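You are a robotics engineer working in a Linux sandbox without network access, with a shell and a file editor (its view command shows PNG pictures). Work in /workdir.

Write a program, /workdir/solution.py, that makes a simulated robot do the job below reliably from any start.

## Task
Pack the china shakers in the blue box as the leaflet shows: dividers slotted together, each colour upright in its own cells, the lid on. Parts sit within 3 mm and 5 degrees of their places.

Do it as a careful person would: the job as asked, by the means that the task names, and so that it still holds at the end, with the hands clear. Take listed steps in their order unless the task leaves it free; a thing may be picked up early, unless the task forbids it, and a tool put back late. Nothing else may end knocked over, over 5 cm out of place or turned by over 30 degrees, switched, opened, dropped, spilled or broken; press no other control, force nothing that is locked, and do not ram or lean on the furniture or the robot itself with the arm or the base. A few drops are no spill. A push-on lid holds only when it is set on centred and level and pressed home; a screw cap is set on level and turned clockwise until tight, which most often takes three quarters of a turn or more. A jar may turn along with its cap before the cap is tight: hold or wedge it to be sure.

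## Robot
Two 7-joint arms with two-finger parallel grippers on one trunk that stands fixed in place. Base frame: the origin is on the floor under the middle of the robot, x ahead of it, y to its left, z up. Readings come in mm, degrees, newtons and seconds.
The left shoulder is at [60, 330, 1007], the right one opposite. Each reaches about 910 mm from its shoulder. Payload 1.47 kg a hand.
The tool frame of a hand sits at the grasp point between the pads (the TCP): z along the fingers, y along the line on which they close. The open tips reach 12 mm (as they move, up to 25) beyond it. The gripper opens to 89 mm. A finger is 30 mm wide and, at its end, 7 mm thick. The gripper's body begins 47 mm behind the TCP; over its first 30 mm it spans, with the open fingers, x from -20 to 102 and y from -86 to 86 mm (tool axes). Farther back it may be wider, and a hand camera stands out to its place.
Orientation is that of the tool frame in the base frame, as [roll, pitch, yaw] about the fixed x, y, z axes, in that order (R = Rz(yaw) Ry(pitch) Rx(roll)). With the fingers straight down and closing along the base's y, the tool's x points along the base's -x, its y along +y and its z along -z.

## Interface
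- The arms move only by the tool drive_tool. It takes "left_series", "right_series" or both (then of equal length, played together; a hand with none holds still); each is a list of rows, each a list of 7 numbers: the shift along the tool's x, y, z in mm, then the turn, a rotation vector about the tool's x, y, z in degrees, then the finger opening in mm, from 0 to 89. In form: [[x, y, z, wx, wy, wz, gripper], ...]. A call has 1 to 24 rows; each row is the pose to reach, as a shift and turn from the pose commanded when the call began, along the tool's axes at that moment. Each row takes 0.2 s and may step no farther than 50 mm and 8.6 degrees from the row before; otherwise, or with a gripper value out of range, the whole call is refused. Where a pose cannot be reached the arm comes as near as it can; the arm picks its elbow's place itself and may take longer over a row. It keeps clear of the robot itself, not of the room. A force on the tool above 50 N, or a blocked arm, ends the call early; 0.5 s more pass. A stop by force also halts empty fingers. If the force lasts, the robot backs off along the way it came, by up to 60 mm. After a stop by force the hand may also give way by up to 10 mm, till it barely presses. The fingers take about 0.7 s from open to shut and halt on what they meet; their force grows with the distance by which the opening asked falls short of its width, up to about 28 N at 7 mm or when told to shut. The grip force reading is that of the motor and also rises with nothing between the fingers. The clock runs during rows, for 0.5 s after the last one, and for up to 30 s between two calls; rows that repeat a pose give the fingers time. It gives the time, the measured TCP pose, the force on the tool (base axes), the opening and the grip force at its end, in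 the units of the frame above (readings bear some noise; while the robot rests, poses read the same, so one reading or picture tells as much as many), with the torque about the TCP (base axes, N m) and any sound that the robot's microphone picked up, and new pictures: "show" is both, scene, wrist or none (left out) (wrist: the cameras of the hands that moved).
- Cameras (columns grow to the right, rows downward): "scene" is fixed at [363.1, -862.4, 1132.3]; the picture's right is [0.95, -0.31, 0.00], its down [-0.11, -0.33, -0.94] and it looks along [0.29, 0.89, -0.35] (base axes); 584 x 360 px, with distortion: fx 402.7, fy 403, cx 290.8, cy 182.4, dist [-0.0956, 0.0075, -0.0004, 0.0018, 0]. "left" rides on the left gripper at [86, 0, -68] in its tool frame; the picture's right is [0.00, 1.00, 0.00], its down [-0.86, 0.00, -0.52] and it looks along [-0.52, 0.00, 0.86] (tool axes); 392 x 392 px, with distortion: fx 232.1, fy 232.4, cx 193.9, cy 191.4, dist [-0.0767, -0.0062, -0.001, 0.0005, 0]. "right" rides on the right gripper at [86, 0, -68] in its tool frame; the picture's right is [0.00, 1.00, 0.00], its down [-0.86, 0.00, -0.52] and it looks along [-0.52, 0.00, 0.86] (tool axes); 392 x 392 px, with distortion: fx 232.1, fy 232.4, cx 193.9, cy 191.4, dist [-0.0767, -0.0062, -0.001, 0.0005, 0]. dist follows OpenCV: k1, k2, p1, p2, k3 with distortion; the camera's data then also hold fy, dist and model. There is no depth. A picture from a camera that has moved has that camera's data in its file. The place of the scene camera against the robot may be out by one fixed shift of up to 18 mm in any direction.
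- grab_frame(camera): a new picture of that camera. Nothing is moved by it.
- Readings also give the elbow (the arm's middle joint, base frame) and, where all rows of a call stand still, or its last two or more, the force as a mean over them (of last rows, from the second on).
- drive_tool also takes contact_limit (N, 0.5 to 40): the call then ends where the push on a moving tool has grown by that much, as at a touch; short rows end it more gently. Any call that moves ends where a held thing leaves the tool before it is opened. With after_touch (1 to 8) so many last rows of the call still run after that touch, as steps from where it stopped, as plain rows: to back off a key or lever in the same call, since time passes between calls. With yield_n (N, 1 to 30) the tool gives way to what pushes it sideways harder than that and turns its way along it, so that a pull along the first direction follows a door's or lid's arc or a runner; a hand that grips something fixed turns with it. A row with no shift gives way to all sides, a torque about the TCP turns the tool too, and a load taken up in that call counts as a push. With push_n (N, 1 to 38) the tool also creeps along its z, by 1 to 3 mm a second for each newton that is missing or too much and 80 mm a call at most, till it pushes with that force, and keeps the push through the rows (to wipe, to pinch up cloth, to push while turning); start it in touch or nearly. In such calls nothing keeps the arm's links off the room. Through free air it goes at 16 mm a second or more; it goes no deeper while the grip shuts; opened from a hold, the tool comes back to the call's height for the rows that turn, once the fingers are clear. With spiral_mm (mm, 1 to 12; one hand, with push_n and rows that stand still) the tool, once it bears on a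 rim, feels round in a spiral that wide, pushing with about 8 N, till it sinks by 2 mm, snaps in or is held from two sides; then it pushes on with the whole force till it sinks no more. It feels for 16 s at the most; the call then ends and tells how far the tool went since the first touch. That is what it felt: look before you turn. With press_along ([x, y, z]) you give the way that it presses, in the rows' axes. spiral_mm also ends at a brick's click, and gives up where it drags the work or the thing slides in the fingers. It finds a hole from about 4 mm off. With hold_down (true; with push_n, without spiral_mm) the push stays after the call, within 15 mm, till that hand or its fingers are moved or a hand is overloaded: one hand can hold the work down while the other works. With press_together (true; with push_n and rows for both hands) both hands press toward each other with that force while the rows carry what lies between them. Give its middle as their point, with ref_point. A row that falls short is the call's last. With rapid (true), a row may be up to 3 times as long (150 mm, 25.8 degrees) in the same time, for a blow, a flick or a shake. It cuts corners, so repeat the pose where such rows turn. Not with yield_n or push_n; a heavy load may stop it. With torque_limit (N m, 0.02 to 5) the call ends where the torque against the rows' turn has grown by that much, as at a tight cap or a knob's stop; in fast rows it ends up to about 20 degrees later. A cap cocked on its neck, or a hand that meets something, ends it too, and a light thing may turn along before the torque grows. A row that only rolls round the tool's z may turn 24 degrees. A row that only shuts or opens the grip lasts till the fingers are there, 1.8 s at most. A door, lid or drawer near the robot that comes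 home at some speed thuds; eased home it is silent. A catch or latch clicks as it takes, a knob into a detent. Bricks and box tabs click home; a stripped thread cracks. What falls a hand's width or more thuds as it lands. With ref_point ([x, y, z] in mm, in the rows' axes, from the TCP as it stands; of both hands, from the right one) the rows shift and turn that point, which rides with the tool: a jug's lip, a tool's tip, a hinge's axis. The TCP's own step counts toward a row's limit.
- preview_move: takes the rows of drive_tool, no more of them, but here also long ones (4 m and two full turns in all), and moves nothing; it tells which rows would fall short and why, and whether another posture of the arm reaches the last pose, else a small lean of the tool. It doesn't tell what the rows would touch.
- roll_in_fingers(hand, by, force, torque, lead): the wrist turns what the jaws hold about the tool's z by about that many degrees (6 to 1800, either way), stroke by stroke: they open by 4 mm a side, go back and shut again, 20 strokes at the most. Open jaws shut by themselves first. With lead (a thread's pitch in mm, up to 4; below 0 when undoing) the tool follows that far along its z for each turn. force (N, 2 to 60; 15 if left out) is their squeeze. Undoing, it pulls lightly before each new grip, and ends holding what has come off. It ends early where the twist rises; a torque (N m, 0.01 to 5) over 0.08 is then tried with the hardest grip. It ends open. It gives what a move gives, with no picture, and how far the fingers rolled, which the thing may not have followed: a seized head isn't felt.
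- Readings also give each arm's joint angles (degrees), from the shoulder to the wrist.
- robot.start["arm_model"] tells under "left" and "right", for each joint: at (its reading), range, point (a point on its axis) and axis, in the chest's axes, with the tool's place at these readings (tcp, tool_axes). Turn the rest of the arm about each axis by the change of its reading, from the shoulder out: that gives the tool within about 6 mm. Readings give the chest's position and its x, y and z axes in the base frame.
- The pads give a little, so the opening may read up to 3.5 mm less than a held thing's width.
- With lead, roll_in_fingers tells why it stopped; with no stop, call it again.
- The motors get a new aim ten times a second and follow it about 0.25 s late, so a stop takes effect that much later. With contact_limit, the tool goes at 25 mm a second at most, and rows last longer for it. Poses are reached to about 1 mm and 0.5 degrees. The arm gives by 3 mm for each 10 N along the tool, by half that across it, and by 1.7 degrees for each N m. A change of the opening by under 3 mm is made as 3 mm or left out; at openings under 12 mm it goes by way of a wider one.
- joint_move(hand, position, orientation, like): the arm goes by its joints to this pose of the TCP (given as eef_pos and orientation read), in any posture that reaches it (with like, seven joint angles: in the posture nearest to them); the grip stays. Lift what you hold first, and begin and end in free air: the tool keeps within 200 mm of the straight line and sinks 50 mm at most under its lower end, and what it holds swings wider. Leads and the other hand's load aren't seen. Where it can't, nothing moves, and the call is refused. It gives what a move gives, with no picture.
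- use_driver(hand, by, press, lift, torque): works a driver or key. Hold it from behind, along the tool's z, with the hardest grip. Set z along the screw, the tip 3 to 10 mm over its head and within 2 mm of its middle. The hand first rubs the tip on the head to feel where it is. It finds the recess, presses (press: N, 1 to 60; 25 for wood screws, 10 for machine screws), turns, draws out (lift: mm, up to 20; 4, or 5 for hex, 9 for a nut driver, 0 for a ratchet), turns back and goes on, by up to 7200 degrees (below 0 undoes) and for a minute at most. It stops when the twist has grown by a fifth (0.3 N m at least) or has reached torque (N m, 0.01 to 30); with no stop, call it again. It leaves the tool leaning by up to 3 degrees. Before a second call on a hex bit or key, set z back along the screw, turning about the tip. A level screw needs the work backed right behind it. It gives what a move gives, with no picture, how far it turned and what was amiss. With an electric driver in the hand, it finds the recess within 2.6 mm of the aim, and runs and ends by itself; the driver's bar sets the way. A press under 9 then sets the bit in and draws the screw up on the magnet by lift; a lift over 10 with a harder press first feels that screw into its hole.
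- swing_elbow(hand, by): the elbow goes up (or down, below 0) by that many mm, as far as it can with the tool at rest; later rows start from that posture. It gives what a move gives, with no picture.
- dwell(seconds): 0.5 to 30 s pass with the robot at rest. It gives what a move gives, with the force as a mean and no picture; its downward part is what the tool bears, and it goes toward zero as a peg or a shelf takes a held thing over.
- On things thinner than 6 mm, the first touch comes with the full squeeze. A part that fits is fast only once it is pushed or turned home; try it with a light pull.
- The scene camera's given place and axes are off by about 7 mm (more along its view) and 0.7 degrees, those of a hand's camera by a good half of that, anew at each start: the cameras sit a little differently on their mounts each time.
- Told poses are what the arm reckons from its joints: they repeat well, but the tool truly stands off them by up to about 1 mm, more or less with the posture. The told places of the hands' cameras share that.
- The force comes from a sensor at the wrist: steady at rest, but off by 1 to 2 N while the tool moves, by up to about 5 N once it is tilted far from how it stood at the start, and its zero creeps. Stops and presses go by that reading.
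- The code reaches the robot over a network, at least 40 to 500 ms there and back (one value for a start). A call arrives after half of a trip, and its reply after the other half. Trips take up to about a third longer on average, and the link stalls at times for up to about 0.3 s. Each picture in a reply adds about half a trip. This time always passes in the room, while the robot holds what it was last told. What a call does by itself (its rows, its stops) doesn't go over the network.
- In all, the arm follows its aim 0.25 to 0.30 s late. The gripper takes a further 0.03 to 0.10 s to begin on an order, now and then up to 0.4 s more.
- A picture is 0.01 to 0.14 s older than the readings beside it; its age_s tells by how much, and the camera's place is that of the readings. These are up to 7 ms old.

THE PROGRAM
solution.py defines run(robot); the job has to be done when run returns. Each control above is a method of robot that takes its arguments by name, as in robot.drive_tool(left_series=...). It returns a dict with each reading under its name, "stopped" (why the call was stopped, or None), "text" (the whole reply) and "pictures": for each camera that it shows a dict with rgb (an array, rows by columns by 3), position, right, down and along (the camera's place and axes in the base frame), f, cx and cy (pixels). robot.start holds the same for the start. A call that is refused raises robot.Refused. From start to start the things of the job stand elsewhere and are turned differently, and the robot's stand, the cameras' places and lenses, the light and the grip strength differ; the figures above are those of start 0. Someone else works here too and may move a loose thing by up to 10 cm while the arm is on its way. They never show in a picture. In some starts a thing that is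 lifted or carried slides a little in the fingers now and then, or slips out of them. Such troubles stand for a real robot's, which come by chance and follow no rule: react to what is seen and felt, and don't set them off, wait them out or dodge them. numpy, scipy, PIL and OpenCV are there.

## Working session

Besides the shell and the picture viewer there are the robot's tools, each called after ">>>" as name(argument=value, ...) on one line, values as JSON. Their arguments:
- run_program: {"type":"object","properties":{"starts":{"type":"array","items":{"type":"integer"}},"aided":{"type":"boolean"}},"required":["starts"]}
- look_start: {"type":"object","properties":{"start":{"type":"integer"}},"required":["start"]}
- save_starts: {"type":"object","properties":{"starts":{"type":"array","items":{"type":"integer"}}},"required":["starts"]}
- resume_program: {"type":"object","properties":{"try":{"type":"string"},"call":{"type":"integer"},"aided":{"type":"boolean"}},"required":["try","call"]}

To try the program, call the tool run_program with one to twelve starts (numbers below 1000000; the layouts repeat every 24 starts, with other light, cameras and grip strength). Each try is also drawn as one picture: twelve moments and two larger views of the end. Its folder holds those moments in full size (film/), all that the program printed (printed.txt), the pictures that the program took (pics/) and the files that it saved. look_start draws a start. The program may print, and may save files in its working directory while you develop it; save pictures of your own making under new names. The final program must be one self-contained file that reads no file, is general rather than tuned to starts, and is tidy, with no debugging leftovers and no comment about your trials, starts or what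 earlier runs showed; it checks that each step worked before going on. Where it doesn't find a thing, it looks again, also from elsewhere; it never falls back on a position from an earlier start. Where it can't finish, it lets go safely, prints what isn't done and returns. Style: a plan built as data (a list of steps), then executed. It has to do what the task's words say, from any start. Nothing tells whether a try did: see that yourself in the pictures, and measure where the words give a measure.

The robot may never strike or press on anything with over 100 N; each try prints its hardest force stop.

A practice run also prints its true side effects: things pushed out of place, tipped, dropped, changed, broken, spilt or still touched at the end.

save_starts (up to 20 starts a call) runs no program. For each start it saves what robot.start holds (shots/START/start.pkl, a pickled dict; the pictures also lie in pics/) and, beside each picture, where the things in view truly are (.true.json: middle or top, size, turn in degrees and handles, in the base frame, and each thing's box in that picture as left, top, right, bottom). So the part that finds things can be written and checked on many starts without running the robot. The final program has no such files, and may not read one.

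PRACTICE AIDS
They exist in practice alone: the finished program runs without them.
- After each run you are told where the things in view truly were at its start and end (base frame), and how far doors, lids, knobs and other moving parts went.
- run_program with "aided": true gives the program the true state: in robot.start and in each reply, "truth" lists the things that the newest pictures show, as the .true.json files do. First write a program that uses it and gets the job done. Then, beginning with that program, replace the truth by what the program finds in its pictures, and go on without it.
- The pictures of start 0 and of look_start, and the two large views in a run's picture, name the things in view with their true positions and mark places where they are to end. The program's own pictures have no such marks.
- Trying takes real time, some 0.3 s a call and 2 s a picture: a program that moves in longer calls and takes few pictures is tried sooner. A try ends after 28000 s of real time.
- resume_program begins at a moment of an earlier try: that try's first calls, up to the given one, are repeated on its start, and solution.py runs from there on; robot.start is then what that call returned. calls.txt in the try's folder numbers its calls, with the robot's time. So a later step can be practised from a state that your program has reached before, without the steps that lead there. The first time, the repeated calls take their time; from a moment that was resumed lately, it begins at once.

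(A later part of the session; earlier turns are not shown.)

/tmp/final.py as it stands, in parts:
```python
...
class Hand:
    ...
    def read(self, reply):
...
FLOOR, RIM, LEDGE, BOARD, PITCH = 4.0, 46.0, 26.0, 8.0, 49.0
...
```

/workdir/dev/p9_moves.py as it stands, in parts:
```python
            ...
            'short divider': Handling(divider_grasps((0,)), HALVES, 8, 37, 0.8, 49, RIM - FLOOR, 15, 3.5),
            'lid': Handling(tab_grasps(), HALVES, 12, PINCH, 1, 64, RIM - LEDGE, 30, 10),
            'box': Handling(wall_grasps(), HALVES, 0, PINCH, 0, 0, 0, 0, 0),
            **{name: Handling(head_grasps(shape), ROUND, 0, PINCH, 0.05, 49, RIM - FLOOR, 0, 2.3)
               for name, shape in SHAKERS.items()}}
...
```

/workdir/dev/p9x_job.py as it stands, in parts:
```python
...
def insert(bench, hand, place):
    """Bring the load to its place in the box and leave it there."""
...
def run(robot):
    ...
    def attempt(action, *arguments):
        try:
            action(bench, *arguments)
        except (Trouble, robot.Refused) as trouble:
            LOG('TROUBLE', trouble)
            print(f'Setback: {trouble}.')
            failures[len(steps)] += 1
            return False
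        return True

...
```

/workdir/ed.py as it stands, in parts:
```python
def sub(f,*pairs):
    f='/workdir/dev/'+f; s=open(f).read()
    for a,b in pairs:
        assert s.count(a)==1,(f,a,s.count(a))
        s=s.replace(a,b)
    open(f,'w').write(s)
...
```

```bash
cd /workdir; for s in 100 103 105 109; do echo == $s; grep -B4 -A5 "TROUBLE the .* is not where" runs/027_start$s/dbg.txt | cut -c1-170; done; echo == 104; grep -B6 -A6 "TROUBLE" runs/027_start104/dbg.txt | cut -c1-170; echo == 111; grep -B3 -A2 "passed its limit" runs/027_start111/dbg.txt | cut -c1-170; echo == 106; grep -B12 "PLACED.* 0.9 " runs/027_start106/dbg.txt | cut -c1-170;  ls -l --time-style=full-iso runs/027_start*/film.png | cut -c30-
```

```text
== 100
#144 see blue [663.1 91.8 775.4] 0 0.75 132 true[-0.1 0.2 -0.4] t0
PLACED blue [-0.4 1.1 0.3] [0.1 0.1 -0.] 0.5 TRUE[-0.5 -0.5 0.] t0 922.0
clasp right black [688.2 -167.6 779.6] 0 lean [5.8 1.6] spin 1 cost 15.7 922.0
#145 see black [689. -167.9 779.6] 0 0.08 150 
TROUBLE the black is not where it should be
stock 22 13 {} 995.1
clasp right black [722.6 -107.5 779.6] 0 lean [5.8 1.6] spin -4 cost 16.6 998.4
#146 see black [722.8 -107.4 779.1] 0 0.77 138 
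#147 see black [722.4 -107.7 778.5] 0 0.77 133 
#148 see black [722. -107.9 778.7] 0 0.85 132 
== 103
#198 see white [577.7 31.7 775.7] 0 0.87 116 true[-0.7 0.3 -0.7] t0
PLACED white [0.2 -0.6 0.4] [0. 0.1 0.] 0.3 TRUE[1.2 -0.4 0.] t0 1042.7
clasp right black [579.6 -119.8 778.9] 0 lean [0.1 0.] spin -7 cost 34.8 1042.7
#199 see black [585.4 -119.9 778.8] 0 0.26 140 
TROUBLE the black is not where it should be
stock 22 14 {} 1117.3
clasp right black [603.4 -137.5 780.8] 0 lean [0. 0.] spin -5 cost 30.3 1120.9
#200 see black [604.4 -137. 780.4] 0 0.81 151 
#201 see black [604.1 -137.4 780.1] 0 0.84 153 
#202 see black [603.6 -137.5 779.7] 0 0.89 147 
== 105
PLACED white [1. -0.2 0.4] [0. 0. -0.] 0.5 TRUE[1. -1.1 0.] t0 1130.8
clasp right black [704. -205.5 779.7] 0 lean [0. 0.] spin 4 cost 15.4 1130.8
#198 see black [703.5 -206.1 779.4] 0 0.71 153 
#199 see black [703.4 -206.1 779.2] 0 0.1 153 
TROUBLE the black is not where it should be
stock 22 14 {} 1204.2
clasp right white [634.8 -267.2 780.2] 0 lean [0. 0.] spin -6 cost 23.1 1207.9
#200 see white [635.2 -267.2 780.3] 0 0.92 141 true[-0.2 -1.8 -1.3] t0
#201 see white [635.4 -267.3 780.4] 0 0.89 143 true[-0.4 -1.7 -1.4] t0
#202 see white [635.5 -267.2 780.2] 0 0.89 141 true[-0.5 -1.8 -1.2] t0
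== 109
PLACED blue [-0.3 0.5 0.4] [0. 0.1 -0.] 0.3 TRUE[-0.2 -0.3 0.] t0 661.5
clasp right green [694.6 -295. 779.2] 0 lean [-0. 0.] spin -3 cost 15.0 661.5
#109 see green [693.4 -295.1 778.9] 0 0.87 147 true[-1.4 -0.9 0.1] t0
#110 see green [693.4 -295.1 778.7] 0 0.14 155 true[-62.4 14.1 0.3] t0
TROUBLE the green is not where it should be
stock 22 14 {} 751.0
clasp right green [632.7 -280.9 779.4] 0 lean [-0. 0.] spin -5 cost 23.7 755.4
#111 see green [632.2 -280.9 779.3] 0 0.86 151 true[-1.2 -0.1 -0.3] t0
#112 see green [632.1 -280.9 779.] 0 0.79 155 true[-1.1 -0.1 0.] t0
#113 see green [631.9 -280.9 778.7] 0 0.78 165 true[-0.9 -0.1 0.3] t0
== 104
#13 see black [620.5 -419.5 758.5] 97 0.84 147 
#14 see black [620. -419.3 757.9] 97 0.73 147 
#15 see black [619.8 -419.1 757.7] 97 0.58 139 
shut 38.1 38.8 [0. -0.1 0.9] [0.2 -0.1 0.2] F [0. 0.3 0.7]
#16 grip black [-0.1 -0.6 -0.1] [-0. 0. -0.] 0.66 
inland [623.4 -421.8] [623.4 -421.8]
TROUBLE the right hand has no free way
#17 grip black [-1.6 -0.3 1.1] [-0. -0. -0.] 0.81 true[-94.9 -405.8 -31.6] t0
ease row 17 (right hand): F changed by as muc [0.4 0.2 12.4] 0.3 F [0.7 0.6 0.8] gap 38.1
WOUND right False [54.8, 9.0, -57.8, 107.4, 10.8, 48.0, -7.2] [640.1 -330.2 1030.]
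unwound [-4.6, 5.3, 5.0, 107.3, -1.1, 47.7, 0.7]
WOUND left False [-27.4, -4.1, 62.7, 122.9, 8.4, 24.3, -106.3] [529.1 -11.1 1030.]
unwound [28.0, -1.8, 7.9, 123.1, 0.4, 23.7, -100.4]
== 111
miss [0.3 0.2 0.2] [0.1 -0.2 -0.1] 
ease row 8 (left hand): F changed by as much [0.7 0.1 10.8] 0.1 F [0.8 -0.4 -0.9] gap 14.0
touched 0.8
ease row 13 (left hand): F passed its limit a [1.2 -0.1 34.6] 0.3 F [-0.6 -0.2 3.2] gap 14.0
pressed 0.6 [-0.6 -0.2 3.2] [0.1, 0.46, 0.04]
#241 see lid [634.7 156.7 799.4] 0 0.93 887 
== 106
#53 grip short divider [-0.5 -0.1 -0.5] [0. 0.1 0.1] 0.89 true[0.2 1.9 0.4] t0 y0.0
#54 measure_box [0.4 -0.1 0.2 -0.] 0.98 175 true[-0.4 1.2 -0.3] t0 y0.1
miss [-0.6 0.9 -0.8] [-0.1 -0. 0.1] TRUE[-1.4 0.2 49.] t0
#55 grip short divider [-0.5 -0.1 -0.5] [0. 0.1 0.1] 0.91 true[0.3 1.2 0.1] t0 y0.0
#56 measure_box [-0.2 0.1 0. 0.] 0.86 177 true[-0.2 1.1 -0.3] t0 y0.1
miss [0.2 0.2 0.5] [0.1 0.3 0.1] TRUE[-0.2 0.9 50.] t0
ease row 9 (left hand): F changed by as much [0.1 0.4 8.9] 0.1 F [-0.1 -0.2 -0.1] gap 2.9
touched -1.07
ease row 6 (left hand): F changed by as much [0.6 -0.7 17.9] 0.2 F [0.1 -0.1 -0.1] gap 2.9
pressed -1.07 [0.1 -0.1 -0.1] [0.01, -0.03, -0.01]
#57 measure_box [0.8 -0.1 -0.3 -0.] 0.98 751 true[0.1 1.1 0.] t0 y0.1
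#58 see short divider [630.4 92.2 764.3] 0 0.93 408 true[0.6 1.8 -0.3] t0 y-0.0
PLACED short divider [0.2 -0.3 0.3] [-0. -0.1 0.1] 0.1 TRUE[-0.2 0.9 0.] t0 475.9
--
#104 grip red [-0. 0. -0.1] [-0. -0. -0.] 0.67 true[-0.7 1.5 -0.7] t0
inland [680. 539.4] [680. 539.4]
insert red (0, 0) lean [0.1 -0.1] spin 32 slack 56
#105 grip red [0. -0.1 -0.1] [0. 0. -0.] 0.79 true[-0.4 1.8 -0.5] t0
#106 measure_box [0.4 -1.1 0.5 0.2] 0.95 249 true[-0.2 2.1 -0.2] t0 y-0.5
#107 grip red [0. -0.1 -0.] [0. 0. -0.] 0.74 true[-0.2 1.6 -0.1] t0
#108 measure_box [-0.1 -0. 0. -0.1] 0.94 230 true[-0.1 2.1 -0.2] t0 y-0.4
miss [-0.6 -0.2 0.2] [0.1 -0.1 -0.] TRUE[0.4 -1.3 49.] t0
ease row 7 (left hand): F changed by as much [-0.1 -0.1 10.7] 0.2 F [0.6 -0.3 0.1] gap 23.6
touched 0.66
#109 measure_box [-0.1 0.4 -0.1 0.] 0.96 238 true[-0. 1.7 -0.1] t0 y-0.4
#110 see red [669.6 126.5 775.1] 0 0.72 149 true[0.4 0.5 -0.1] t0
PLACED red [-2.2 0. 0.2] [0.4 -0. -0.] 0.9 TRUE[1.1 -2.5 0.] t0 737.3
513 1970-01-01 00:00:00.000000000 +0000 runs/027_start100/film.png
597 1970-01-01 00:00:00.000000000 +0000 runs/027_start101/film.png
513 1970-01-01 00:00:00.000000000 +0000 runs/027_start103/film.png
654 1970-01-01 00:00:00.000000000 +0000 runs/027_start104/film.png
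241 1970-01-01 00:00:00.000000000 +0000 runs/027_start105/film.png
846 1970-01-01 00:00:00.000000000 +0000 runs/027_start106/film.png
413 1970-01-01 00:00:00.000000000 +0000 runs/027_start107/film.png
271 1970-01-01 00:00:00.000000000 +0000 runs/027_start109/film.png
498 1970-01-01 00:00:00.000000000 +0000 runs/027_start111/film.png
065 1970-01-01 00:00:00.000000000 +0000 runs/027_start84/film.png
317 1970-01-01 00:00:00.000000000 +0000 runs/027_start97/film.png
054 1970-01-01 00:00:00.000000000 +0000 runs/027_start98/film.png
```

```bash
cd /workdir; python3 - <<'EOF'
import re,glob,numpy as np
np.set_printoptions(precision=2,suppress=True,linewidth=200)
P=[];C=[]
for f in glob.glob('runs/02[257]_start*/dbg.txt'):
    for l in open(f):
        m=re.match(r'PLACED (red|yellow|blue|green|white|black) \[(.*?)\] \[.*?\] (\d\.\d)( TRUE\[(.*?)\])?',l)
        if m:
            a=np.array(m.group(2).split(),float); t=np.array(m.group(5).split(),float) if m.group(5) else np.full(3,np.nan)
            P.append((np.hypot(*a[:2]),float(m.group(3)),np.hypot(*t[:2])))
        m=re.match(r'check (\w+) (\d\.\d+)( TRUE\[(.*?)\])?',l)
        if m:
            t=np.array(m.group(4).split(),float) if m.group(4) else np.full(3,np.nan)
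            C.append((float(m.group(2)),np.hypot(*t[:2])))
P=np.array(P);C=np.array(C)
print(len(P),np.nanpercentile(P,[50,90,97,99,100],axis=0).T)
print(len(C),np.nanpercentile(C,[50,90,97,99,100],axis=0).T)
print(P[np.argsort(-P[:,1])[:10]].T); print(P[np.argsort(-np.nan_to_num(P[:,2]))[:10]].T)
print(C[np.argsort(-C[:,0])[:10]].T); print(C[np.argsort(-np.nan_to_num(C[:,1]))[:10]].T)
EOF
sed -n 1,45p runs/027_start104/dbg.txt | cut -c1-150
```

```text
253 [[0.76 1.45 1.82 2.06 2.51]
 [0.3  0.6  0.8  0.9  1.1 ]
 [0.97 1.65 2.08 2.19 2.73]]
252 [[0.45 0.66 0.79 0.97 1.14]
 [0.95 1.65 2.08 2.19 2.73]]
[[2.51 2.2  2.05 2.06 1.73 1.91 1.87 1.8  1.9  1.84]
 [1.1  0.9  0.9  0.9  0.8  0.8  0.8  0.8  0.8  0.7 ]
 [ nan 2.73  nan 2.11  nan 1.2   nan  nan  nan 0.32]]
[[2.2  1.57 1.2  0.3  1.21 2.06 1.   0.64 1.48 0.94]
 [0.9  0.7  0.5  0.1  0.5  0.9  0.5  0.3  0.7  0.5 ]
 [2.73 2.48 2.19 2.19 2.14 2.11 2.11 2.   1.98 1.94]]
[[1.14 1.05 1.04 0.91 0.87 0.81 0.8  0.79 0.79 0.76]
 [ nan 2.48 2.73  nan 2.11 1.82 1.3   nan 1.39  nan]]
[[1.04 1.05 0.63 0.46 0.56 0.87 0.49 0.24 0.71 0.57]
 [2.73 2.48 2.19 2.19 2.14 2.11 2.11 2.   1.98 1.94]]
calib [9. 10. 9.9 8.5 9. 9.] [-0.6 0. -1. 1.8 -1.5 -6.7 -0. -0.1 -0.2] [0.6 -0. 0.6 0.1 2.1 1.5 0.2 0.1 -0.]
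stock 22 21 {} 104.5
box_way [633.9 93. 740. -58.3] [601.9 77. 740. -70.3] []
relay green (array([700., -60., 740.]), 0)
clasp right green [655.9 -94. 779.3] 0 lean [-0. 0.] spin -7 cost 1.6 119.1
#0 see green [655.3 -93.7 779.1] 0 0.91 153 true[0.7 0.7 -0.1] t0
#1 see green [655.3 -93.7 779.] 0 0.87 155 true[0.7 0.7 0.] t0
#2 see green [655.4 -93.8 779.] 0 0.9 170 true[0.6 0.8 -0.] t0
shut 22.1 22.0 [0. 0.2 -0.2] [0.4 0.3 0.] F [-0.1 0.4 0.4]
#3 grip green [0. 0.1 0.2] [-0. 0. 0.] 0.9 true[1.3 1.5 0.4] t0
inland [655.5 -94.2] [685.5 -94.2]
#4 grip green [0. -0. 0.2] [0. 0. -0.] 0.83 true[0.9 1. 0.5] t0
ease row 16 (right hand): F changed by as muc [0.4 -0.3 14.1] 0.1 F [0.3 0.4 0.5] gap 22.1
#5 see green [700.2 -60.2 771.] 0 0.87 155 true[0.8 1.2 -0.] t0
box_way [633.9 93. 740. -58.3] [601.9 77. 740. -70.3] []
#6 see black [855.4 -387.8 758.3] 97 0.89 364 
relay black (array([593.3, -404.6, 762.1]), 97)
clasp right black [855.4 -387.8 758.3] 97 lean [22.5 -5.6] spin -10 cost 30.5 192.7
#7 see black [855.6 -387.8 758.5] 97 0.84 120 true[-170.6 141.8 20.5] t0
#8 see black [855.7 -387.9 758.4] 97 0.83 122 true[-170.7 141.9 20.6] t0
#9 see black [855.7 -387.9 758.3] 97 0.89 123 true[-170.7 141.9 20.7] t0
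shut 38.1 38.8 [0.2 0.3 1.1] [0.2 0.3 0.4] F [0.1 0.8 -0.1]
#10 grip black [0. -0.2 -0.1] [-0. 0. 0.] 0.79 true[-170.9 140.7 7.] t0
inland [851. -385.6] [822.8 -357.3]
#11 grip black [0. 0.1 -0.1] [-0. 0. 0.] 0.92 
ease row 15 (right hand): F changed by as muc [0.4 0.4 13.5] 0.1 F [0.2 0.9 0.2] gap 38.1
box_way [633.9 93. 740. -58.3] [601.9 77. 740. -70.3] []
#12 see black [620.3 -419.6 758.1] 96 0.95 364 true[64.7 173.6 20.9] t0
relay black (array([676.6, -343.4, 750.5]), 9)
clasp right black [620.3 -419.6 758.1] 96 lean [-27.2 15.9] spin -21 cost 23.9 245.3
#13 see black [620.5 -419.5 758.5] 97 0.84 147 
#14 see black [620. -419.3 757.9] 97 0.73 147 
#15 see black [619.8 -419.1 757.7] 97 0.58 139 
shut 38.1 38.8 [0. -0.1 0.9] [0.2 -0.1 0.2] F [0. 0.3 0.7]
#16 grip black [-0.1 -0.6 -0.1] [-0. 0. -0.] 0.66 
inland [623.4 -421.8] [623.4 -421.8]
TROUBLE the right hand has no free way
#17 grip black [-1.6 -0.3 1.1] [-0. -0. -0.] 0.81 true[-94.9 -405.8 -31.6] t0
ease row 17 (right hand): F changed by as muc [0.4 0.2 12.4] 0.3 F [0.7 0.6 0.8] gap 38.1
WOUND right False [54.8, 9.0, -57.8, 107.4, 10.8, 48.0, -7.2] [640.1 -330.2 1030.]
unwound [-4.6, 5.3, 5.0, 107.3, -1.1, 47.7, 0.7]
WOUND left False [-27.4, -4.1, 62.7, 122.9, 8.4, 24.3, -106.3] [529.1 -11.1 1030.]
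unwound [28.0, -1.8, 7.9, 123.1, 0.4, 23.7, -100.4]
stock 22 15 {} 378.5
box_way [634. 93. 740.1 -58.3] [602. 77. 740.1 -70.3] []
```

```bash
cd /workdir; cat > /tmp/e.py <<'EOF'
import sys; sys.path.insert(0,'/workdir')
from ed import *
sub('p9_moves.py',("RIM - LEDGE, 30, 10)","RIM - LEDGE, 24, 10)"),("RIM - FLOOR, 0, 2.3)","RIM - FLOOR, 0, 2)"))
EOF
python3 /tmp/e.py; sed -n 26,102p dev/p1_geometry.py; sed -n 165,245p dev/p1_geometry.py; cat dev/p2_view.py
```

```text
# --------------------------------------------------------------------------
# Poses: 4 x 4 matrices in mm, angles in degrees
# --------------------------------------------------------------------------

def frame(axes=np.eye(3), origin=(0, 0, 0)):
    pose = np.eye(4)
    pose[:3, :3], pose[:3, 3] = axes, origin
    return pose


def shift(x=0.0, y=0.0, z=0.0):
    return frame(origin=(x, y, z))


def turn(x=0.0, y=0.0, z=0.0):
    return frame(Rotation.from_rotvec([x, y, z], degrees=True).as_matrix())


def apply(pose, points):
    return np.asarray(points, float) @ pose[:3, :3].T + pose[:3, 3]


def turn_of(pose):
    return Rotation.from_matrix(pose[:3, :3]).as_rotvec(degrees=True)


def unit(vectors):
    return vectors / np.maximum(norm(vectors, axis=-1, keepdims=True), 1e-9)


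def wrap(angle):
    return (angle + 180) % 360 - 180


def bearing(vectors):
    return np.degrees(np.arctan2(vectors[..., 1], vectors[..., 0]))


def polar(angle, length=1.0):
    return length * np.array([np.cos(np.radians(angle)), np.sin(np.radians(angle))])


def angle_between(a, b):
    return np.degrees(np.arccos(np.clip(unit(a) @ unit(b), -1, 1)))


def tipping(axis):
    """The least turn that takes the vertical to this axis."""
    hinge = np.cross(UP, axis)
    return turn(*unit(hinge) * angle_between(UP, axis))


def about(point, motion):
    return shift(*point) @ motion @ shift(*-point)


def raised(pose, height):
    return shift(z=height) @ pose


def apart(a, b):
    """Distance and angle between two poses."""
    return norm(a[:3, 3] - b[:3, 3]), norm(turn_of(inv(a) @ b))


def corners(low, high):
    return np.array(list(itertools.product(*zip(low, high))), float)


# --------------------------------------------------------------------------
# Shapes: each gives distances, what it hides, and the outline to look for
# --------------------------------------------------------------------------

Outline = namedtuple('Outline', 'points tangents inward tones')


    grid = np.stack(np.meshgrid(*[np.linspace(0, 1, n) for n in counts], indexing='ij'), -1).reshape(-1, 3)
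    grid = grid[((grid == 0) | (grid == 1)).any(1)]
    a, b, c = np.stack([1 - grid, grid], -1).transpose(1, 0, 2)
    return np.einsum('ni,nj,nk,ijkd->nd', a, b, c, body)


class Turned:
    """A shape that is round about its z, given by (height, radius) from the foot up, with a gold band."""

    def __init__(self, tone, profile, band, creases):
        self.tone, self.band, self.creases = tone, band, creases
        self.z, self.r = np.array(profile, float).T
        self.height = self.z[-1]
        self.middle = UP * self.height / 2
        self.radius = np.hypot(self.r, self.z - self.height / 2).max()
        slopes = unit(np.stack([np.diff(self.z), -np.diff(self.r)], 1))
        self.normals = np.vstack([[0, -1], slopes, [0, 1]])

    def width_at(self, z):
        return np.interp(z, self.z, self.r)

    def distance(self, points):
        z = points[..., 2]
        side = np.hypot(points[..., 0], points[..., 1]) - self.width_at(z)
        end = np.maximum(-z, z - self.height)
        return np.hypot(np.maximum(side, 0), np.maximum(end, 0)) + np.minimum(np.maximum(side, end), 0)

    def pierced(self, points, eye, beyond):
        rays = unit(points - eye)
        depths = (rays @ (self.middle - eye))[:, None] + np.linspace(-self.radius, self.radius, 41)
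        inside = self.distance(eye + depths[..., None] * rays[:, None]) < -0.3
        return (inside & (beyond | (depths < norm(points - eye, axis=1)[:, None]))).any(1)

    def hides(self, points, eye):
        return self.pierced(points, eye, False)

    def outline(self, eye):
        far, towards = max(np.hypot(*eye[:2]), 1e-6), np.arctan2(eye[1], eye[0])
        rows = []
        ring = np.radians(np.arange(4, 360, 8)) + towards

        def sights(z, r):
            """Ways from the points of a ring to the eye: outward and upward."""
            around = ring - towards
            return unit(np.stack([far * np.cos(around) - r, 0 * around + eye[2] - z, far * np.sin(around)], 1))[:, :2]

        for k, (z, r) in enumerate(zip(self.z, self.r)):
            below, above, sight = self.normals[k], self.normals[k + 1], sights(z, r)
            if below[0] * above[1] > below[1] * above[0]:
                rim = (sight @ below) * (sight @ above) < 0
                rows += [(a, r, z, 1, 0, 0, *unit(below + above)) for a in ring[rim]]
            if k + 1 < len(self.z):
                cosine = (r - above[1] * (eye[2] - z) / above[0]) / far
                heights = np.arange(z + 1, self.z[k + 1] - 0.5, 2.0) if abs(cosine) < 1 else ()
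                rows += [(towards + side * np.arccos(cosine), self.width_at(h), h, 0, -above[1], above[0], *above)
                         for h in heights for side in (-1, 1)]
        kinds = [self.tone] * len(rows)
        for kind, z in (('band', self.band), ('crease', self.height), *(('crease', z) for z in self.creases)):
            r = self.width_at(z) + 0.3 * (kind == 'band')
            faces = self.normals[np.searchsorted(self.z, (z - 0.1, z + 0.1))]
            shown = (sights(z, r) @ faces.T > 0.1).all(1)
            rows += [(a, r, z, 1, 0, 0, *unit(faces.sum(0))) for a in ring[shown]]
            kinds += [kind] * shown.sum()
        a, r, z, t_round, t_out, t_up, n_out, n_up = np.array(rows).reshape(-1, 8).T[..., None]
        out, kinds = np.hstack([np.cos(a), np.sin(a), 0 * a]), np.array(kinds)
        points = r * out + z * UP
        tangents = t_round * np.cross(UP, out) + t_out * out + t_up * UP
        inward = -(n_out * out + n_up * UP)
        seen = ~self.pierced(points, eye, (kinds == self.tone)[:, None])
        return Outline(points[seen], tangents[seen], inward[seen], kinds[seen])

    @functools.lru_cache(None)
    def skin(self, spacing):
        heights = np.union1d(self.z, np.arange(0, self.height, spacing))
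        ring = np.linspace(0, 2 * np.pi, int(120 / spacing), endpoint=False)
        return np.array([(r * np.cos(a), r * np.sin(a), z)
                         for z, r in zip(heights, self.width_at(heights)) for a in ring])


# --------------------------------------------------------------------------
# Pictures
# --------------------------------------------------------------------------

TABLE = 740.0
GRID = np.dstack(np.broadcast_arrays(*np.mgrid[0:1100:10, -1000:1100:10], TABLE))
MOUNT = shift(86.5, 0, -67.8) @ turn(y=-31.13) @ turn(z=90)

# Ranges of brightness, green against red and blue against green, measured against the table top.
TONES = {
    'table': ((-0.5, 0.5), (-0.04, 0.04), (-0.06, 0.06)),
    'red': ((-1.6, 0.4), (-3.0, -0.62), (-0.52, 0.2)),
    'yellow': ((-1.0, 0.7), (-0.48, -0.1), (-3.0, -0.66)),
    'blue': ((-1.15, 0.4), (-0.3, 0.45), (0.26, 2.0)),
    'green': ((-1.5, 0.3), (-0.1, 2.0), (-2.0, -0.22)),
    'white': ((-0.25, 2.0), (-0.2, -0.05), (-0.17, 0.14)),
    'black': ((-4.0, -0.42), (-0.42, 0.03), (-0.42, 0.18)),
    'cream': ((-0.5, 2.0), (-0.18, -0.06), (-0.2, -0.03)),
    'pale': ((-0.6, 2.0), (-0.22, -0.02), (-0.22, 0.1)),
    'navy': ((-4.0, -0.45), (0.06, 0.8), (0.04, 0.42)),
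    'wood': ((-2.5, 0.5), (-0.55, -0.2), (-0.68, -0.17)),
    'card': ((-2.5, -0.4), (-0.58, -0.22), (-0.7, -0.17)),
    'tab': ((-2.0, -0.3), (-0.75, -0.3), (-0.22, 0.05)),
}


def camera_pose(picture):
    axes = np.array([picture['right'], picture['down'], picture['along']], float).T
    return frame(Rotation.from_matrix(axes).as_matrix(), picture['position'])


def sample(image, pixels):
    """The image's values at pixel places of any shape."""
    flat = pixels.reshape(-1, 2).astype(np.float32)
    padded = np.vstack([flat, np.zeros((256 - len(flat) % 256, 2), np.float32)]).reshape(-1, 256, 2)
    values = cv2.remap(image, padded, None, cv2.INTER_LINEAR, borderValue=0)
    return values.reshape(-1, *image.shape[2:])[:len(flat)].reshape(pixels.shape[:-1] + image.shape[2:])


def shades(rgb, blur):
    """Brightness, green against red, and blue against green, as logarithms."""
    red, green, blue = np.log(cv2.GaussianBlur(rgb, (0, 0), blur) + 4).transpose(2, 0, 1)
    return np.dstack([(red + green + blue) / 3, green - red, blue - green])


def alike(colours, shade, width):
    """Which colours have this shade's hue, and roughly its brightness."""
    change = colours - shade
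    return (norm(change[..., 1:] * (1, 0.6), axis=-1) < width) & (np.abs(change[..., 0]) < 15 * width)


def nearest_shade(colours, shade):
    """The shade near this one that many of the colours have."""
    for width in (0.04, 0.03, 0.025, 0.025):
        near = colours[alike(colours, shade, width)]
        shade = np.median(near, axis=0) if len(near) > 250 else shade
    return shade


class Lens:
    def __init__(self, picture):
        self.focal = np.array([picture['f'], picture.get('fy', picture['f'])])
        self.centre = np.array([picture['cx'], picture['cy']])
        self.distortion = picture.get('dist', np.zeros(5))
        self.size = picture['rgb'].shape[:2]

    def project(self, points):
        """Pixel places of points given in the camera's frame; far outside for those behind it."""
        flat = points[..., :2] / np.maximum(points[..., 2:], 1e-3)
        flat = flat / np.maximum(norm(flat, axis=-1, keepdims=True) / 1.65, 1)
        x, y = flat[..., 0], flat[..., 1]
        k1, k2, p1, p2, k3 = self.distortion
        r2 = x * x + y * y
        scale = 1 + r2 * (k1 + r2 * (k2 + r2 * k3))
        bent = np.stack([x * scale + 2 * p1 * x * y + p2 * (r2 + 2 * x * x),
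                         y * scale + 2 * p2 * x * y + p1 * (r2 + 2 * y * y)], -1)
        return np.where(points[..., 2:] > 5, bent * self.focal + self.centre, -1000.0)


def bare_spots(picture):
    """Spots of GRID at which the scene camera sees the bare table top: the greenest of the common greys."""
    pixels = Lens(picture).project(apply(inv(camera_pose(picture)), GRID))
    colours = sample(shades(picture['rgb'].astype(np.float32), 1.5), pixels)
    greys = colours[(colours[..., 0] > 3.8) & (np.abs(colours[..., 1:]) < 0.5).all(-1)]
    counts = np.array([alike(greys, grey, 0.025).sum() for grey in greys[::10]])
    common = greys[::10][counts >= min(800, counts.max())]
    return GRID[ndimage.binary_erosion(alike(colours, nearest_shade(greys, common[common[:, 1].argmax()]), 0.035))]


class Balance:
    """How the table top looks to one camera; all other colours are measured against that."""

    def __init__(self, spots):
        self.spots, self.votes = spots, []

    def table_shade(self, view):
        picture = shades(view.rgb, 1.5)
        colours = sample(picture, view.project(self.spots[view.shows(self.spots)]))[::4]
        if len(colours) > 60 and view.eye[2] > TABLE + 200:
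            pairs = alike(colours[:, None], colours, 0.025)
            self.votes.append(np.median(colours[pairs[pairs.sum(1).argmax()]], axis=0))
        agreed = np.median(self.votes or [(4.85, 0.06, -0.05)], axis=0)
        shade = nearest_shade(picture[::3, ::3][view.open[::3, ::3] > 0], agreed)
        return shade if alike(shade, agreed, 0.035) else agreed


class View:
    """One picture of a hand's camera."""

    def __init__(self, hand, picture):
        self.hand, self.gap = hand, hand.gap
        self.told = camera_pose(picture)
        self.rgb = picture['rgb'].astype(np.float32)
        self.open = hand.open_field()
        self.shades = (shades(self.rgb, 0.7) - hand.balance.table_shade(self)).astype(np.float32)
        self.tones = {}

    @property
    def pose(self):
        return shift(*self.hand.offset) @ self.told @ self.hand.fix

    @property
    def tool(self):
        return shift(*self.hand.offset) @ self.told @ inv(MOUNT)

    @property
    def eye(self):
        return self.pose[:3, 3]

    def project(self, points):
        return self.hand.lens.project(apply(inv(self.pose), points))

    def shows(self, points):
        return sample(self.open, self.project(points)) > 0.99

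    def tone(self, name, pixels):
        """How well the picture has this tone at the pixel places, from 0 to 1."""
        if name not in self.tones:
            low, high = np.array(TONES[name], np.float32).T
            soft = np.minimum((high - low) / 2, (0.2, 0.08, 0.08)).astype(np.float32)
            within = np.minimum(self.shades - low, high - self.shades) / soft + 0.5
            self.tones[name] = (255 * within.clip(0, 1).min(2)).astype(np.uint8)
        return sample(self.tones[name], pixels) / np.float32(255)

    def tone_at(self, name, points):
        return self.tone(name, self.project(points))
```

```bash
cd /workdir; cat dev/p4_table.py dev/p7_find.py; sed -n 283,305p dev/p8_bench.py; cat final.py
```

```text
# --------------------------------------------------------------------------
# The table
# --------------------------------------------------------------------------

class Region:
    """The convex hull of points on the floor plan."""

    def __init__(self, points):
        self.sides = ConvexHull(points[:, :2]).equations

    def depth(self, points):
        """How far inside the points lie."""
        return -(points[..., :2] @ self.sides[:, :2].T + self.sides[:, 2]).max(-1)


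class Table:
    """What the pictures so far tell of the table top, at the spots of GRID."""

    def __init__(self, hands, spots):
        self.shoulders = np.array([hand.shoulder for hand in hands])
        self.cells = np.zeros(GRID.shape[:2], bool)
        self.span(spots)
        self.renew()

    def span(self, points):
        """Note the table's extent, and the room in which the hands may move: over it and towards the robot."""
        self.top, self.room = Region(points), Region(np.vstack([points, self.shoulders * (0, 1.5, 0)]))

    def renew(self):
        """Forget what was seen on the table, but not where the table is."""
        self.seen, self.bare = np.zeros(self.cells.shape), np.zeros(self.cells.shape)
        self.sights = [np.zeros(GRID.shape)]

    def add(self, view):
        seen = view.shows(GRID) & (norm(GRID - view.eye, axis=2) < 750)
        self.seen += seen
        self.bare += seen * view.tone_at('table', GRID) * bool(view.hand.balance.votes)
        self.sights.append(unit(view.eye - GRID) * (seen & (norm(GRID - view.eye, axis=2) < 500))[..., None])
        patches, _ = ndimage.label(ndimage.binary_opening(self.bare > 0.45 * self.seen))
        sizes = np.bincount(patches.ravel())
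        self.extend((patches > 0) & (sizes[patches] > 60))

    def bears(self, thing):
        self.extend((thing.distance(GRID.reshape(-1, 3) + 2 * UP) < 0).reshape(self.cells.shape))

    def extend(self, cells):
        self.cells = self.cells | cells
        if self.cells.any():
            self.span(GRID[self.cells])

    def wanted(self):
        """Places in reach that are not known to be empty, how much each is wanted, and from where it was seen."""
        inside = self.top.depth(GRID)
        near = norm(GRID[..., None, :2] - self.shoulders[:, :2], axis=-1).min(-1) < 880
        sights = np.array(self.sights)
        count = sights.any(-1).sum(0)
        empty = self.bare > 0.7 * self.seen
        need = np.where(inside > 15, np.where(empty, 0.4 * (count < 2), 0.75 ** count * (count < 6)),
                        (inside > -100) * (self.seen == 0))
        chosen = (need > 0) & near
        chosen[::2], chosen[:, ::2] = False, False
        return GRID[chosen], need[chosen], sights[:, chosen]


def gain(hand, pose, field, places, need, sights):
    """How much new a picture from this pose would tell of these places."""
    camera = pose @ MOUNT
    rays = camera[:3, 3] - places
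    shown = sample(field, hand.lens.project(apply(inv(camera), places + 20 * UP))) * (norm(rays, axis=1) < 480)
    novelty = np.degrees(np.arccos((sights * unit(rays)).sum(-1).max(0).clip(-1, 1))).clip(0, 35) / 35
    return (shown * need * novelty).sum()


def lookouts(hand, table):
    """Poses high over the table, clear of whatever stands around it."""
    side = np.sign(hand.shoulder[1])
    poses = [hand.over(side * heading, distance, 290, spin, lean) for heading in range(-36, 61, 12)
             for distance in (420, 500, 580, 660) for spin in (-100, 0, 100) for lean in (5, 20, 35)]
    return [pose for pose in poses if hand.slack(pose) > 10 and table.room.depth(pose[:3, 3]) > 220
            and side * pose[1, 3] > -100]


# --------------------------------------------------------------------------
# Finding things
# --------------------------------------------------------------------------

LAYERS = np.arange(0, 105, 8)


class Plan:
    """Pictures laid onto level planes: what lies in a plane falls on the same spot in all of them."""

    def __init__(self, views, low, high, step=2.5):
        self.views, self.step = views, step
        self.xy = np.dstack(np.meshgrid(*[np.arange(a, b, step) for a, b in zip(low, high)], indexing='ij'))

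    def points(self, height):
        return np.dstack([self.xy, np.full(self.xy.shape[:2], TABLE + height)])

    def mean(self, height, values):
        """The mean over the views, the near ones counting most, of what `values` reads at their pixels."""
        points, total, count = self.points(height), 0, 0.05
        for view in self.views:
            pixels = view.project(points)
            weights = sample(view.open, pixels) / (1 + (norm(points - view.eye, axis=2) / 400) ** 4)
            total, count = total + weights * values(view, pixels), count + weights
        return (total / count).astype(np.float32)

    def tone(self, name, height):
        return self.mean(height, lambda view, pixels: view.tone(name, pixels))

    def volumes(self, names):
        """For each of the tones, its plans at all the heights of LAYERS."""
        return np.stack([self.mean(height, lambda view, pixels: [view.tone(name, pixels) for name in names])
                         for height in LAYERS], -1)

    def matches(self, pattern, count, spacing, yaws=range(0, 180, 3)):
        """The best places and yaws for a pattern of bands."""
        size = int(max(norm(np.add(band.outer, (0, abs(band.offset)))) for band in pattern) / self.step) + 1
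        x, y = np.mgrid[-size:size + 1, -size:size + 1] * self.step
        best, best_yaws = np.full(self.xy.shape[:2], -np.inf), np.zeros(self.xy.shape[:2])
        for yaw in yaws:
            cos, sin = polar(yaw)
            score = 0
            for band in pattern:
                along, across = np.abs(cos * x + sin * y), np.abs(cos * y - sin * x - band.offset)
                outer, inner = ((np.minimum(a - along, b - across) / self.step + 0.5).clip(0, 1)
                                for a, b in (band.outer, band.inner))
                kernel = (band.weight * (outer - inner) / (outer - inner).sum()).astype(np.float32)
                score += cv2.filter2D(band.plan, -1, kernel, borderType=cv2.BORDER_CONSTANT)
            best_yaws[score > best] = yaw
            best = np.maximum(best, score)
        spots = peaks(best, count, spacing / self.step)
        return [shift(*self.xy[spot], TABLE) @ turn(z=best_yaws[spot]) for spot in spots]


# The area between two rectangles, given by their half sizes, and how much a plan's values count there.
Band = namedtuple('Band', 'plan weight outer inner offset', defaults=((-9, -9), 0))


def peaks(scores, count, spacing):
    """Indices of the highest local maxima."""
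    tops = np.argwhere((scores == ndimage.maximum_filter(scores, 2 * int(spacing) + 1)) & (scores > 0.05))
    return [tuple(top) for top in tops[np.argsort(-scores[tuple(tops.T)])[:count]]]


def box_guesses(plan):
    cream, navy = plan.tone('cream', RIM), plan.tone('navy', LEDGE / 2)
    pattern = [Band(cream, 1, (101, 77), (91, 67)), Band(cream, -1, (115, 91), (104, 80)),
               Band(navy, 1, (108, 84), (101, 77))]
    return [Thing('box', pose) for pose in plan.matches(pattern, 3, 40)]


def lid_guesses(plan):
    navy, tab = plan.tone('navy', BOARD + 44), plan.tone('tab', BOARD + 58)
    pattern = [Band(navy, 1, (105, 81), (93, 69)), Band(navy, -0.5, (120, 96), (108, 84)),
               Band(navy, -0.5, (90, 66), (78, 54)), Band(tab, 0.5, (6, 21))]
    return [Thing('lid', raised(pose, BOARD - 2)) for pose in plan.matches(pattern, 3, 40)]


def leaflet_guesses(plan):
    low, high = plan.tone('table', 0), plan.tone('pale', 100)
    pattern = [Band(plan.tone('pale', 0) - low, 1, (212, 12), offset=12), Band(low, 1, (212, 12), offset=-12),
               Band(low, 0.5, (240, 8), (212, 8), 0), Band(high, 1, (212, 20), offset=58)]
    return [Thing('leaflet', raised(pose, 2) @ turn(x=60)) for pose in plan.matches(pattern, 3, 40, range(0, 360, 3))]


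def board_guesses(plan):
    wood, table = plan.tone('wood', BOARD), plan.tone('table', BOARD)
    half = PLANK.high[0, :2]
    pattern = [Band(wood - table, 1, half, half - 20), Band(table - wood, 1, half + 20, half)]
    return [Thing('board', pose) for pose in plan.matches(pattern, 4, 60)]


def divider_guesses(plan, name):
    """Dividers that stand on a board: the light crest lies between darker strips."""
    half = SHAPES[name].high[0, 0]
    light = plan.mean(BOARD + 40, lambda view, pixels: sample(view.shades[..., 0], pixels))
    card = plan.tone('card', BOARD + 24)
    pattern = [Band(light, 1, (half, 1.5)), Band(light, -1, (half, 6), (half, 2.5)),
               Band(card, 0.5, (half, 2), (half - 20, 2)), Band(card, -0.5, (half + 20, 2), (half + 3, 2))]
    return [Thing(name, raised(pose, BOARD)) for pose in plan.matches(pattern, 24, 6, np.arange(0, 180, 1.5))]


@functools.lru_cache(None)
def resting_poses(name):
    """Ways in which a shaker may stand, lean or lie, with its middle over the origin and its lowest point at 0."""
    shape = SHAPES[name]
    poses = [turn(z=heading) @ turn(y=tilt) @ shift(*-shape.middle)
             for tilt, count in ((0, 1), (20, 6), (58, 12), (95, 18)) for heading in np.arange(count) * 360 / count]
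    return np.array([raised(pose, -apply(pose, shape.skin(8))[:, 2].min()) for pose in poses])


def shaker_guesses(plan, name, volume):
    """Spots that have the shaker's colour from all sides, each with the poses that fill it best."""
    shape = SHAPES[name]
    cell = np.array([plan.step, plan.step, LAYERS[1]])
    near, wide = (ndimage.gaussian_filter(volume, np.array(size) / cell) for size in ((8, 8, 8), (25, 25, 8)))
    skin = shape.skin(15)
    inner, outer = (shape.middle + (skin - shape.middle) * scale for scale in ((0.7, 0.7, 0.85), (1.4, 1.4, 1.2)))
    offsets = np.array(list(itertools.product(range(-12, 13, 4), range(-12, 13, 4), (0, BOARD, RIM - 2))))
    poses, guesses = resting_poses(name), []

    def share(points, spot):
        places = (points @ poses[:, :3, :3].transpose(0, 2, 1) + poses[:, None, :3, 3])[:, None] + offsets[:, None]
        return ndimage.map_coordinates(volume, np.moveaxis(places / cell + (*spot, 0), -1, 0), order=1).mean(2)

    for spot in peaks((near - 0.7 * wide)[..., 2:-2].max(2), 6, 22 / plan.step):
        scores = share(inner, spot) - 0.7 * share(outer, spot)
        order = np.argsort(-scores.max(1))
        reverse = next((k for k in order if poses[k, :3, 2] @ poses[order[0], :3, 2] < -0.5), 0)
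        for k in {0, reverse, *order[:2]}:
            if scores[k].max() > max(0.3, 0.7 * scores.max()):
                place = np.r_[plan.xy[spot], TABLE] + offsets[scores[k].argmax()]
                guesses.append(Thing(name, shift(*place) @ poses[k]))
    return guesses
    def take_stock(self, begun):
        """Find everything anew, also in the places of the steps begun; look from more places for what is missing."""
        if self.things:
            self.views = []
            self.table.renew()
        old_box = self.box if self.all('box') else None
        kept = [thing for thing in self.things if thing.packed]
        for least_gain in (22, 9, 3):
            self.survey(least_gain)
            self.things = []
            if any(step.part == 'lid' for step in begun):
                self.find_closed_box(old_box)
            self.find_large_things()
            if not self.all('box'):
                continue
            if not self.workers:
                self.calibrate()
                self.things = []
                self.find_large_things()
            self.face_box(old_box and old_box.pose)
            for thing in kept:
                thing.pose = self.box.pose @ inv(old_box.pose) @ thing.pose
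            self.things += kept
import glob
src=''.join(open(f).read() for f in sorted(glob.glob('/workdir/dev/p[0-9]*.py')))
out=''.join(l for l in src.splitlines(True) if 'LOG(' not in l and not l.rstrip().endswith('# dbg'))
import sys
open(sys.argv[1] if len(sys.argv)>1 else '/workdir/solution.py','w').write(out)
```

```bash
cd /workdir; cat > /tmp/e.py <<'EOF'
import sys; sys.path.insert(0,'/workdir')
from ed import *
sub('p9x_job.py',("        except (Trouble, robot.Refused) as trouble:\n","        except Exception as trouble:  # besides Trouble: a refused call, or a fit that breaks down\n"))
EOF
python3 /tmp/e.py; rm -rf /tmp/dev_028; cp -r dev /tmp/dev_028; python3 final.py; python3 unused.py solution.py; awk 'length>120' solution.py; grep -n "LOG\|DBG\|dbg\|TRUTH\|truth\|open(\|pickle" solution.py; python3 -c "import ast;ast.parse(open('solution.py').read())"; tail -45 solution.py; ls runs/027_start84/film runs/027_start84/pics | head -24
```

```text
def run
undefined set()
        insert(bench, fetch(bench, steps), step.place)


def get_ready(bench):
    for hand in sorted(bench.hands, key=lambda hand: abs(hand.pose[1, 3])):
        hand.order = 0.0
        hand.repose(hand.rest)
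        hand.open_to(0)


def start_over(bench, begun):
    recover(bench)
    bench.take_stock(begun)


def stand_clear(bench):
    recover(bench)
    bench.use(None)


def run(robot):
    """Work through the plan.  After any trouble the hands get clear and everything is found anew."""
    def attempt(action, *arguments):
        try:
            action(bench, *arguments)
        except Exception as trouble:  # besides Trouble: a refused call, or a fit that breaks down
            print(f'Setback: {trouble}.')
            failures[len(steps)] += 1
            return False
        return True

    bench, steps, begun, failures, sure = Bench(robot), PLAN, [], Counter(), False
    attempt(get_ready)
    for _ in range(MAX_ROUNDS):
        sure = sure or attempt(start_over, begun)
        if sure:
            steps = steps_left(bench)
        if not steps or failures[len(steps)] > MAX_FAILURES:
            break
        if sure:
            begun = steps[:1]
            sure = attempt(do_next_step, steps)
    if not attempt(stand_clear):
        attempt(stand_clear)
    print('Not done: ' + ', '.join(step.part for step in steps) if steps else 'The box is packed and closed.')
runs/027_start84/film:
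00_0s.png
01_47s.png
02_92s.png
03_185s.png
04_303s.png
05_472s.png
06_665s.png
07_918s.png
08_1135s.png
09_1403s.png
10_1641s.png
11_1948s.png

runs/027_start84/pics:
000_left.json
000_left.png
000_right.json
000_right.png
000_scene.json
000_scene.png
008_left.json
008_left.png
011_left.json
```

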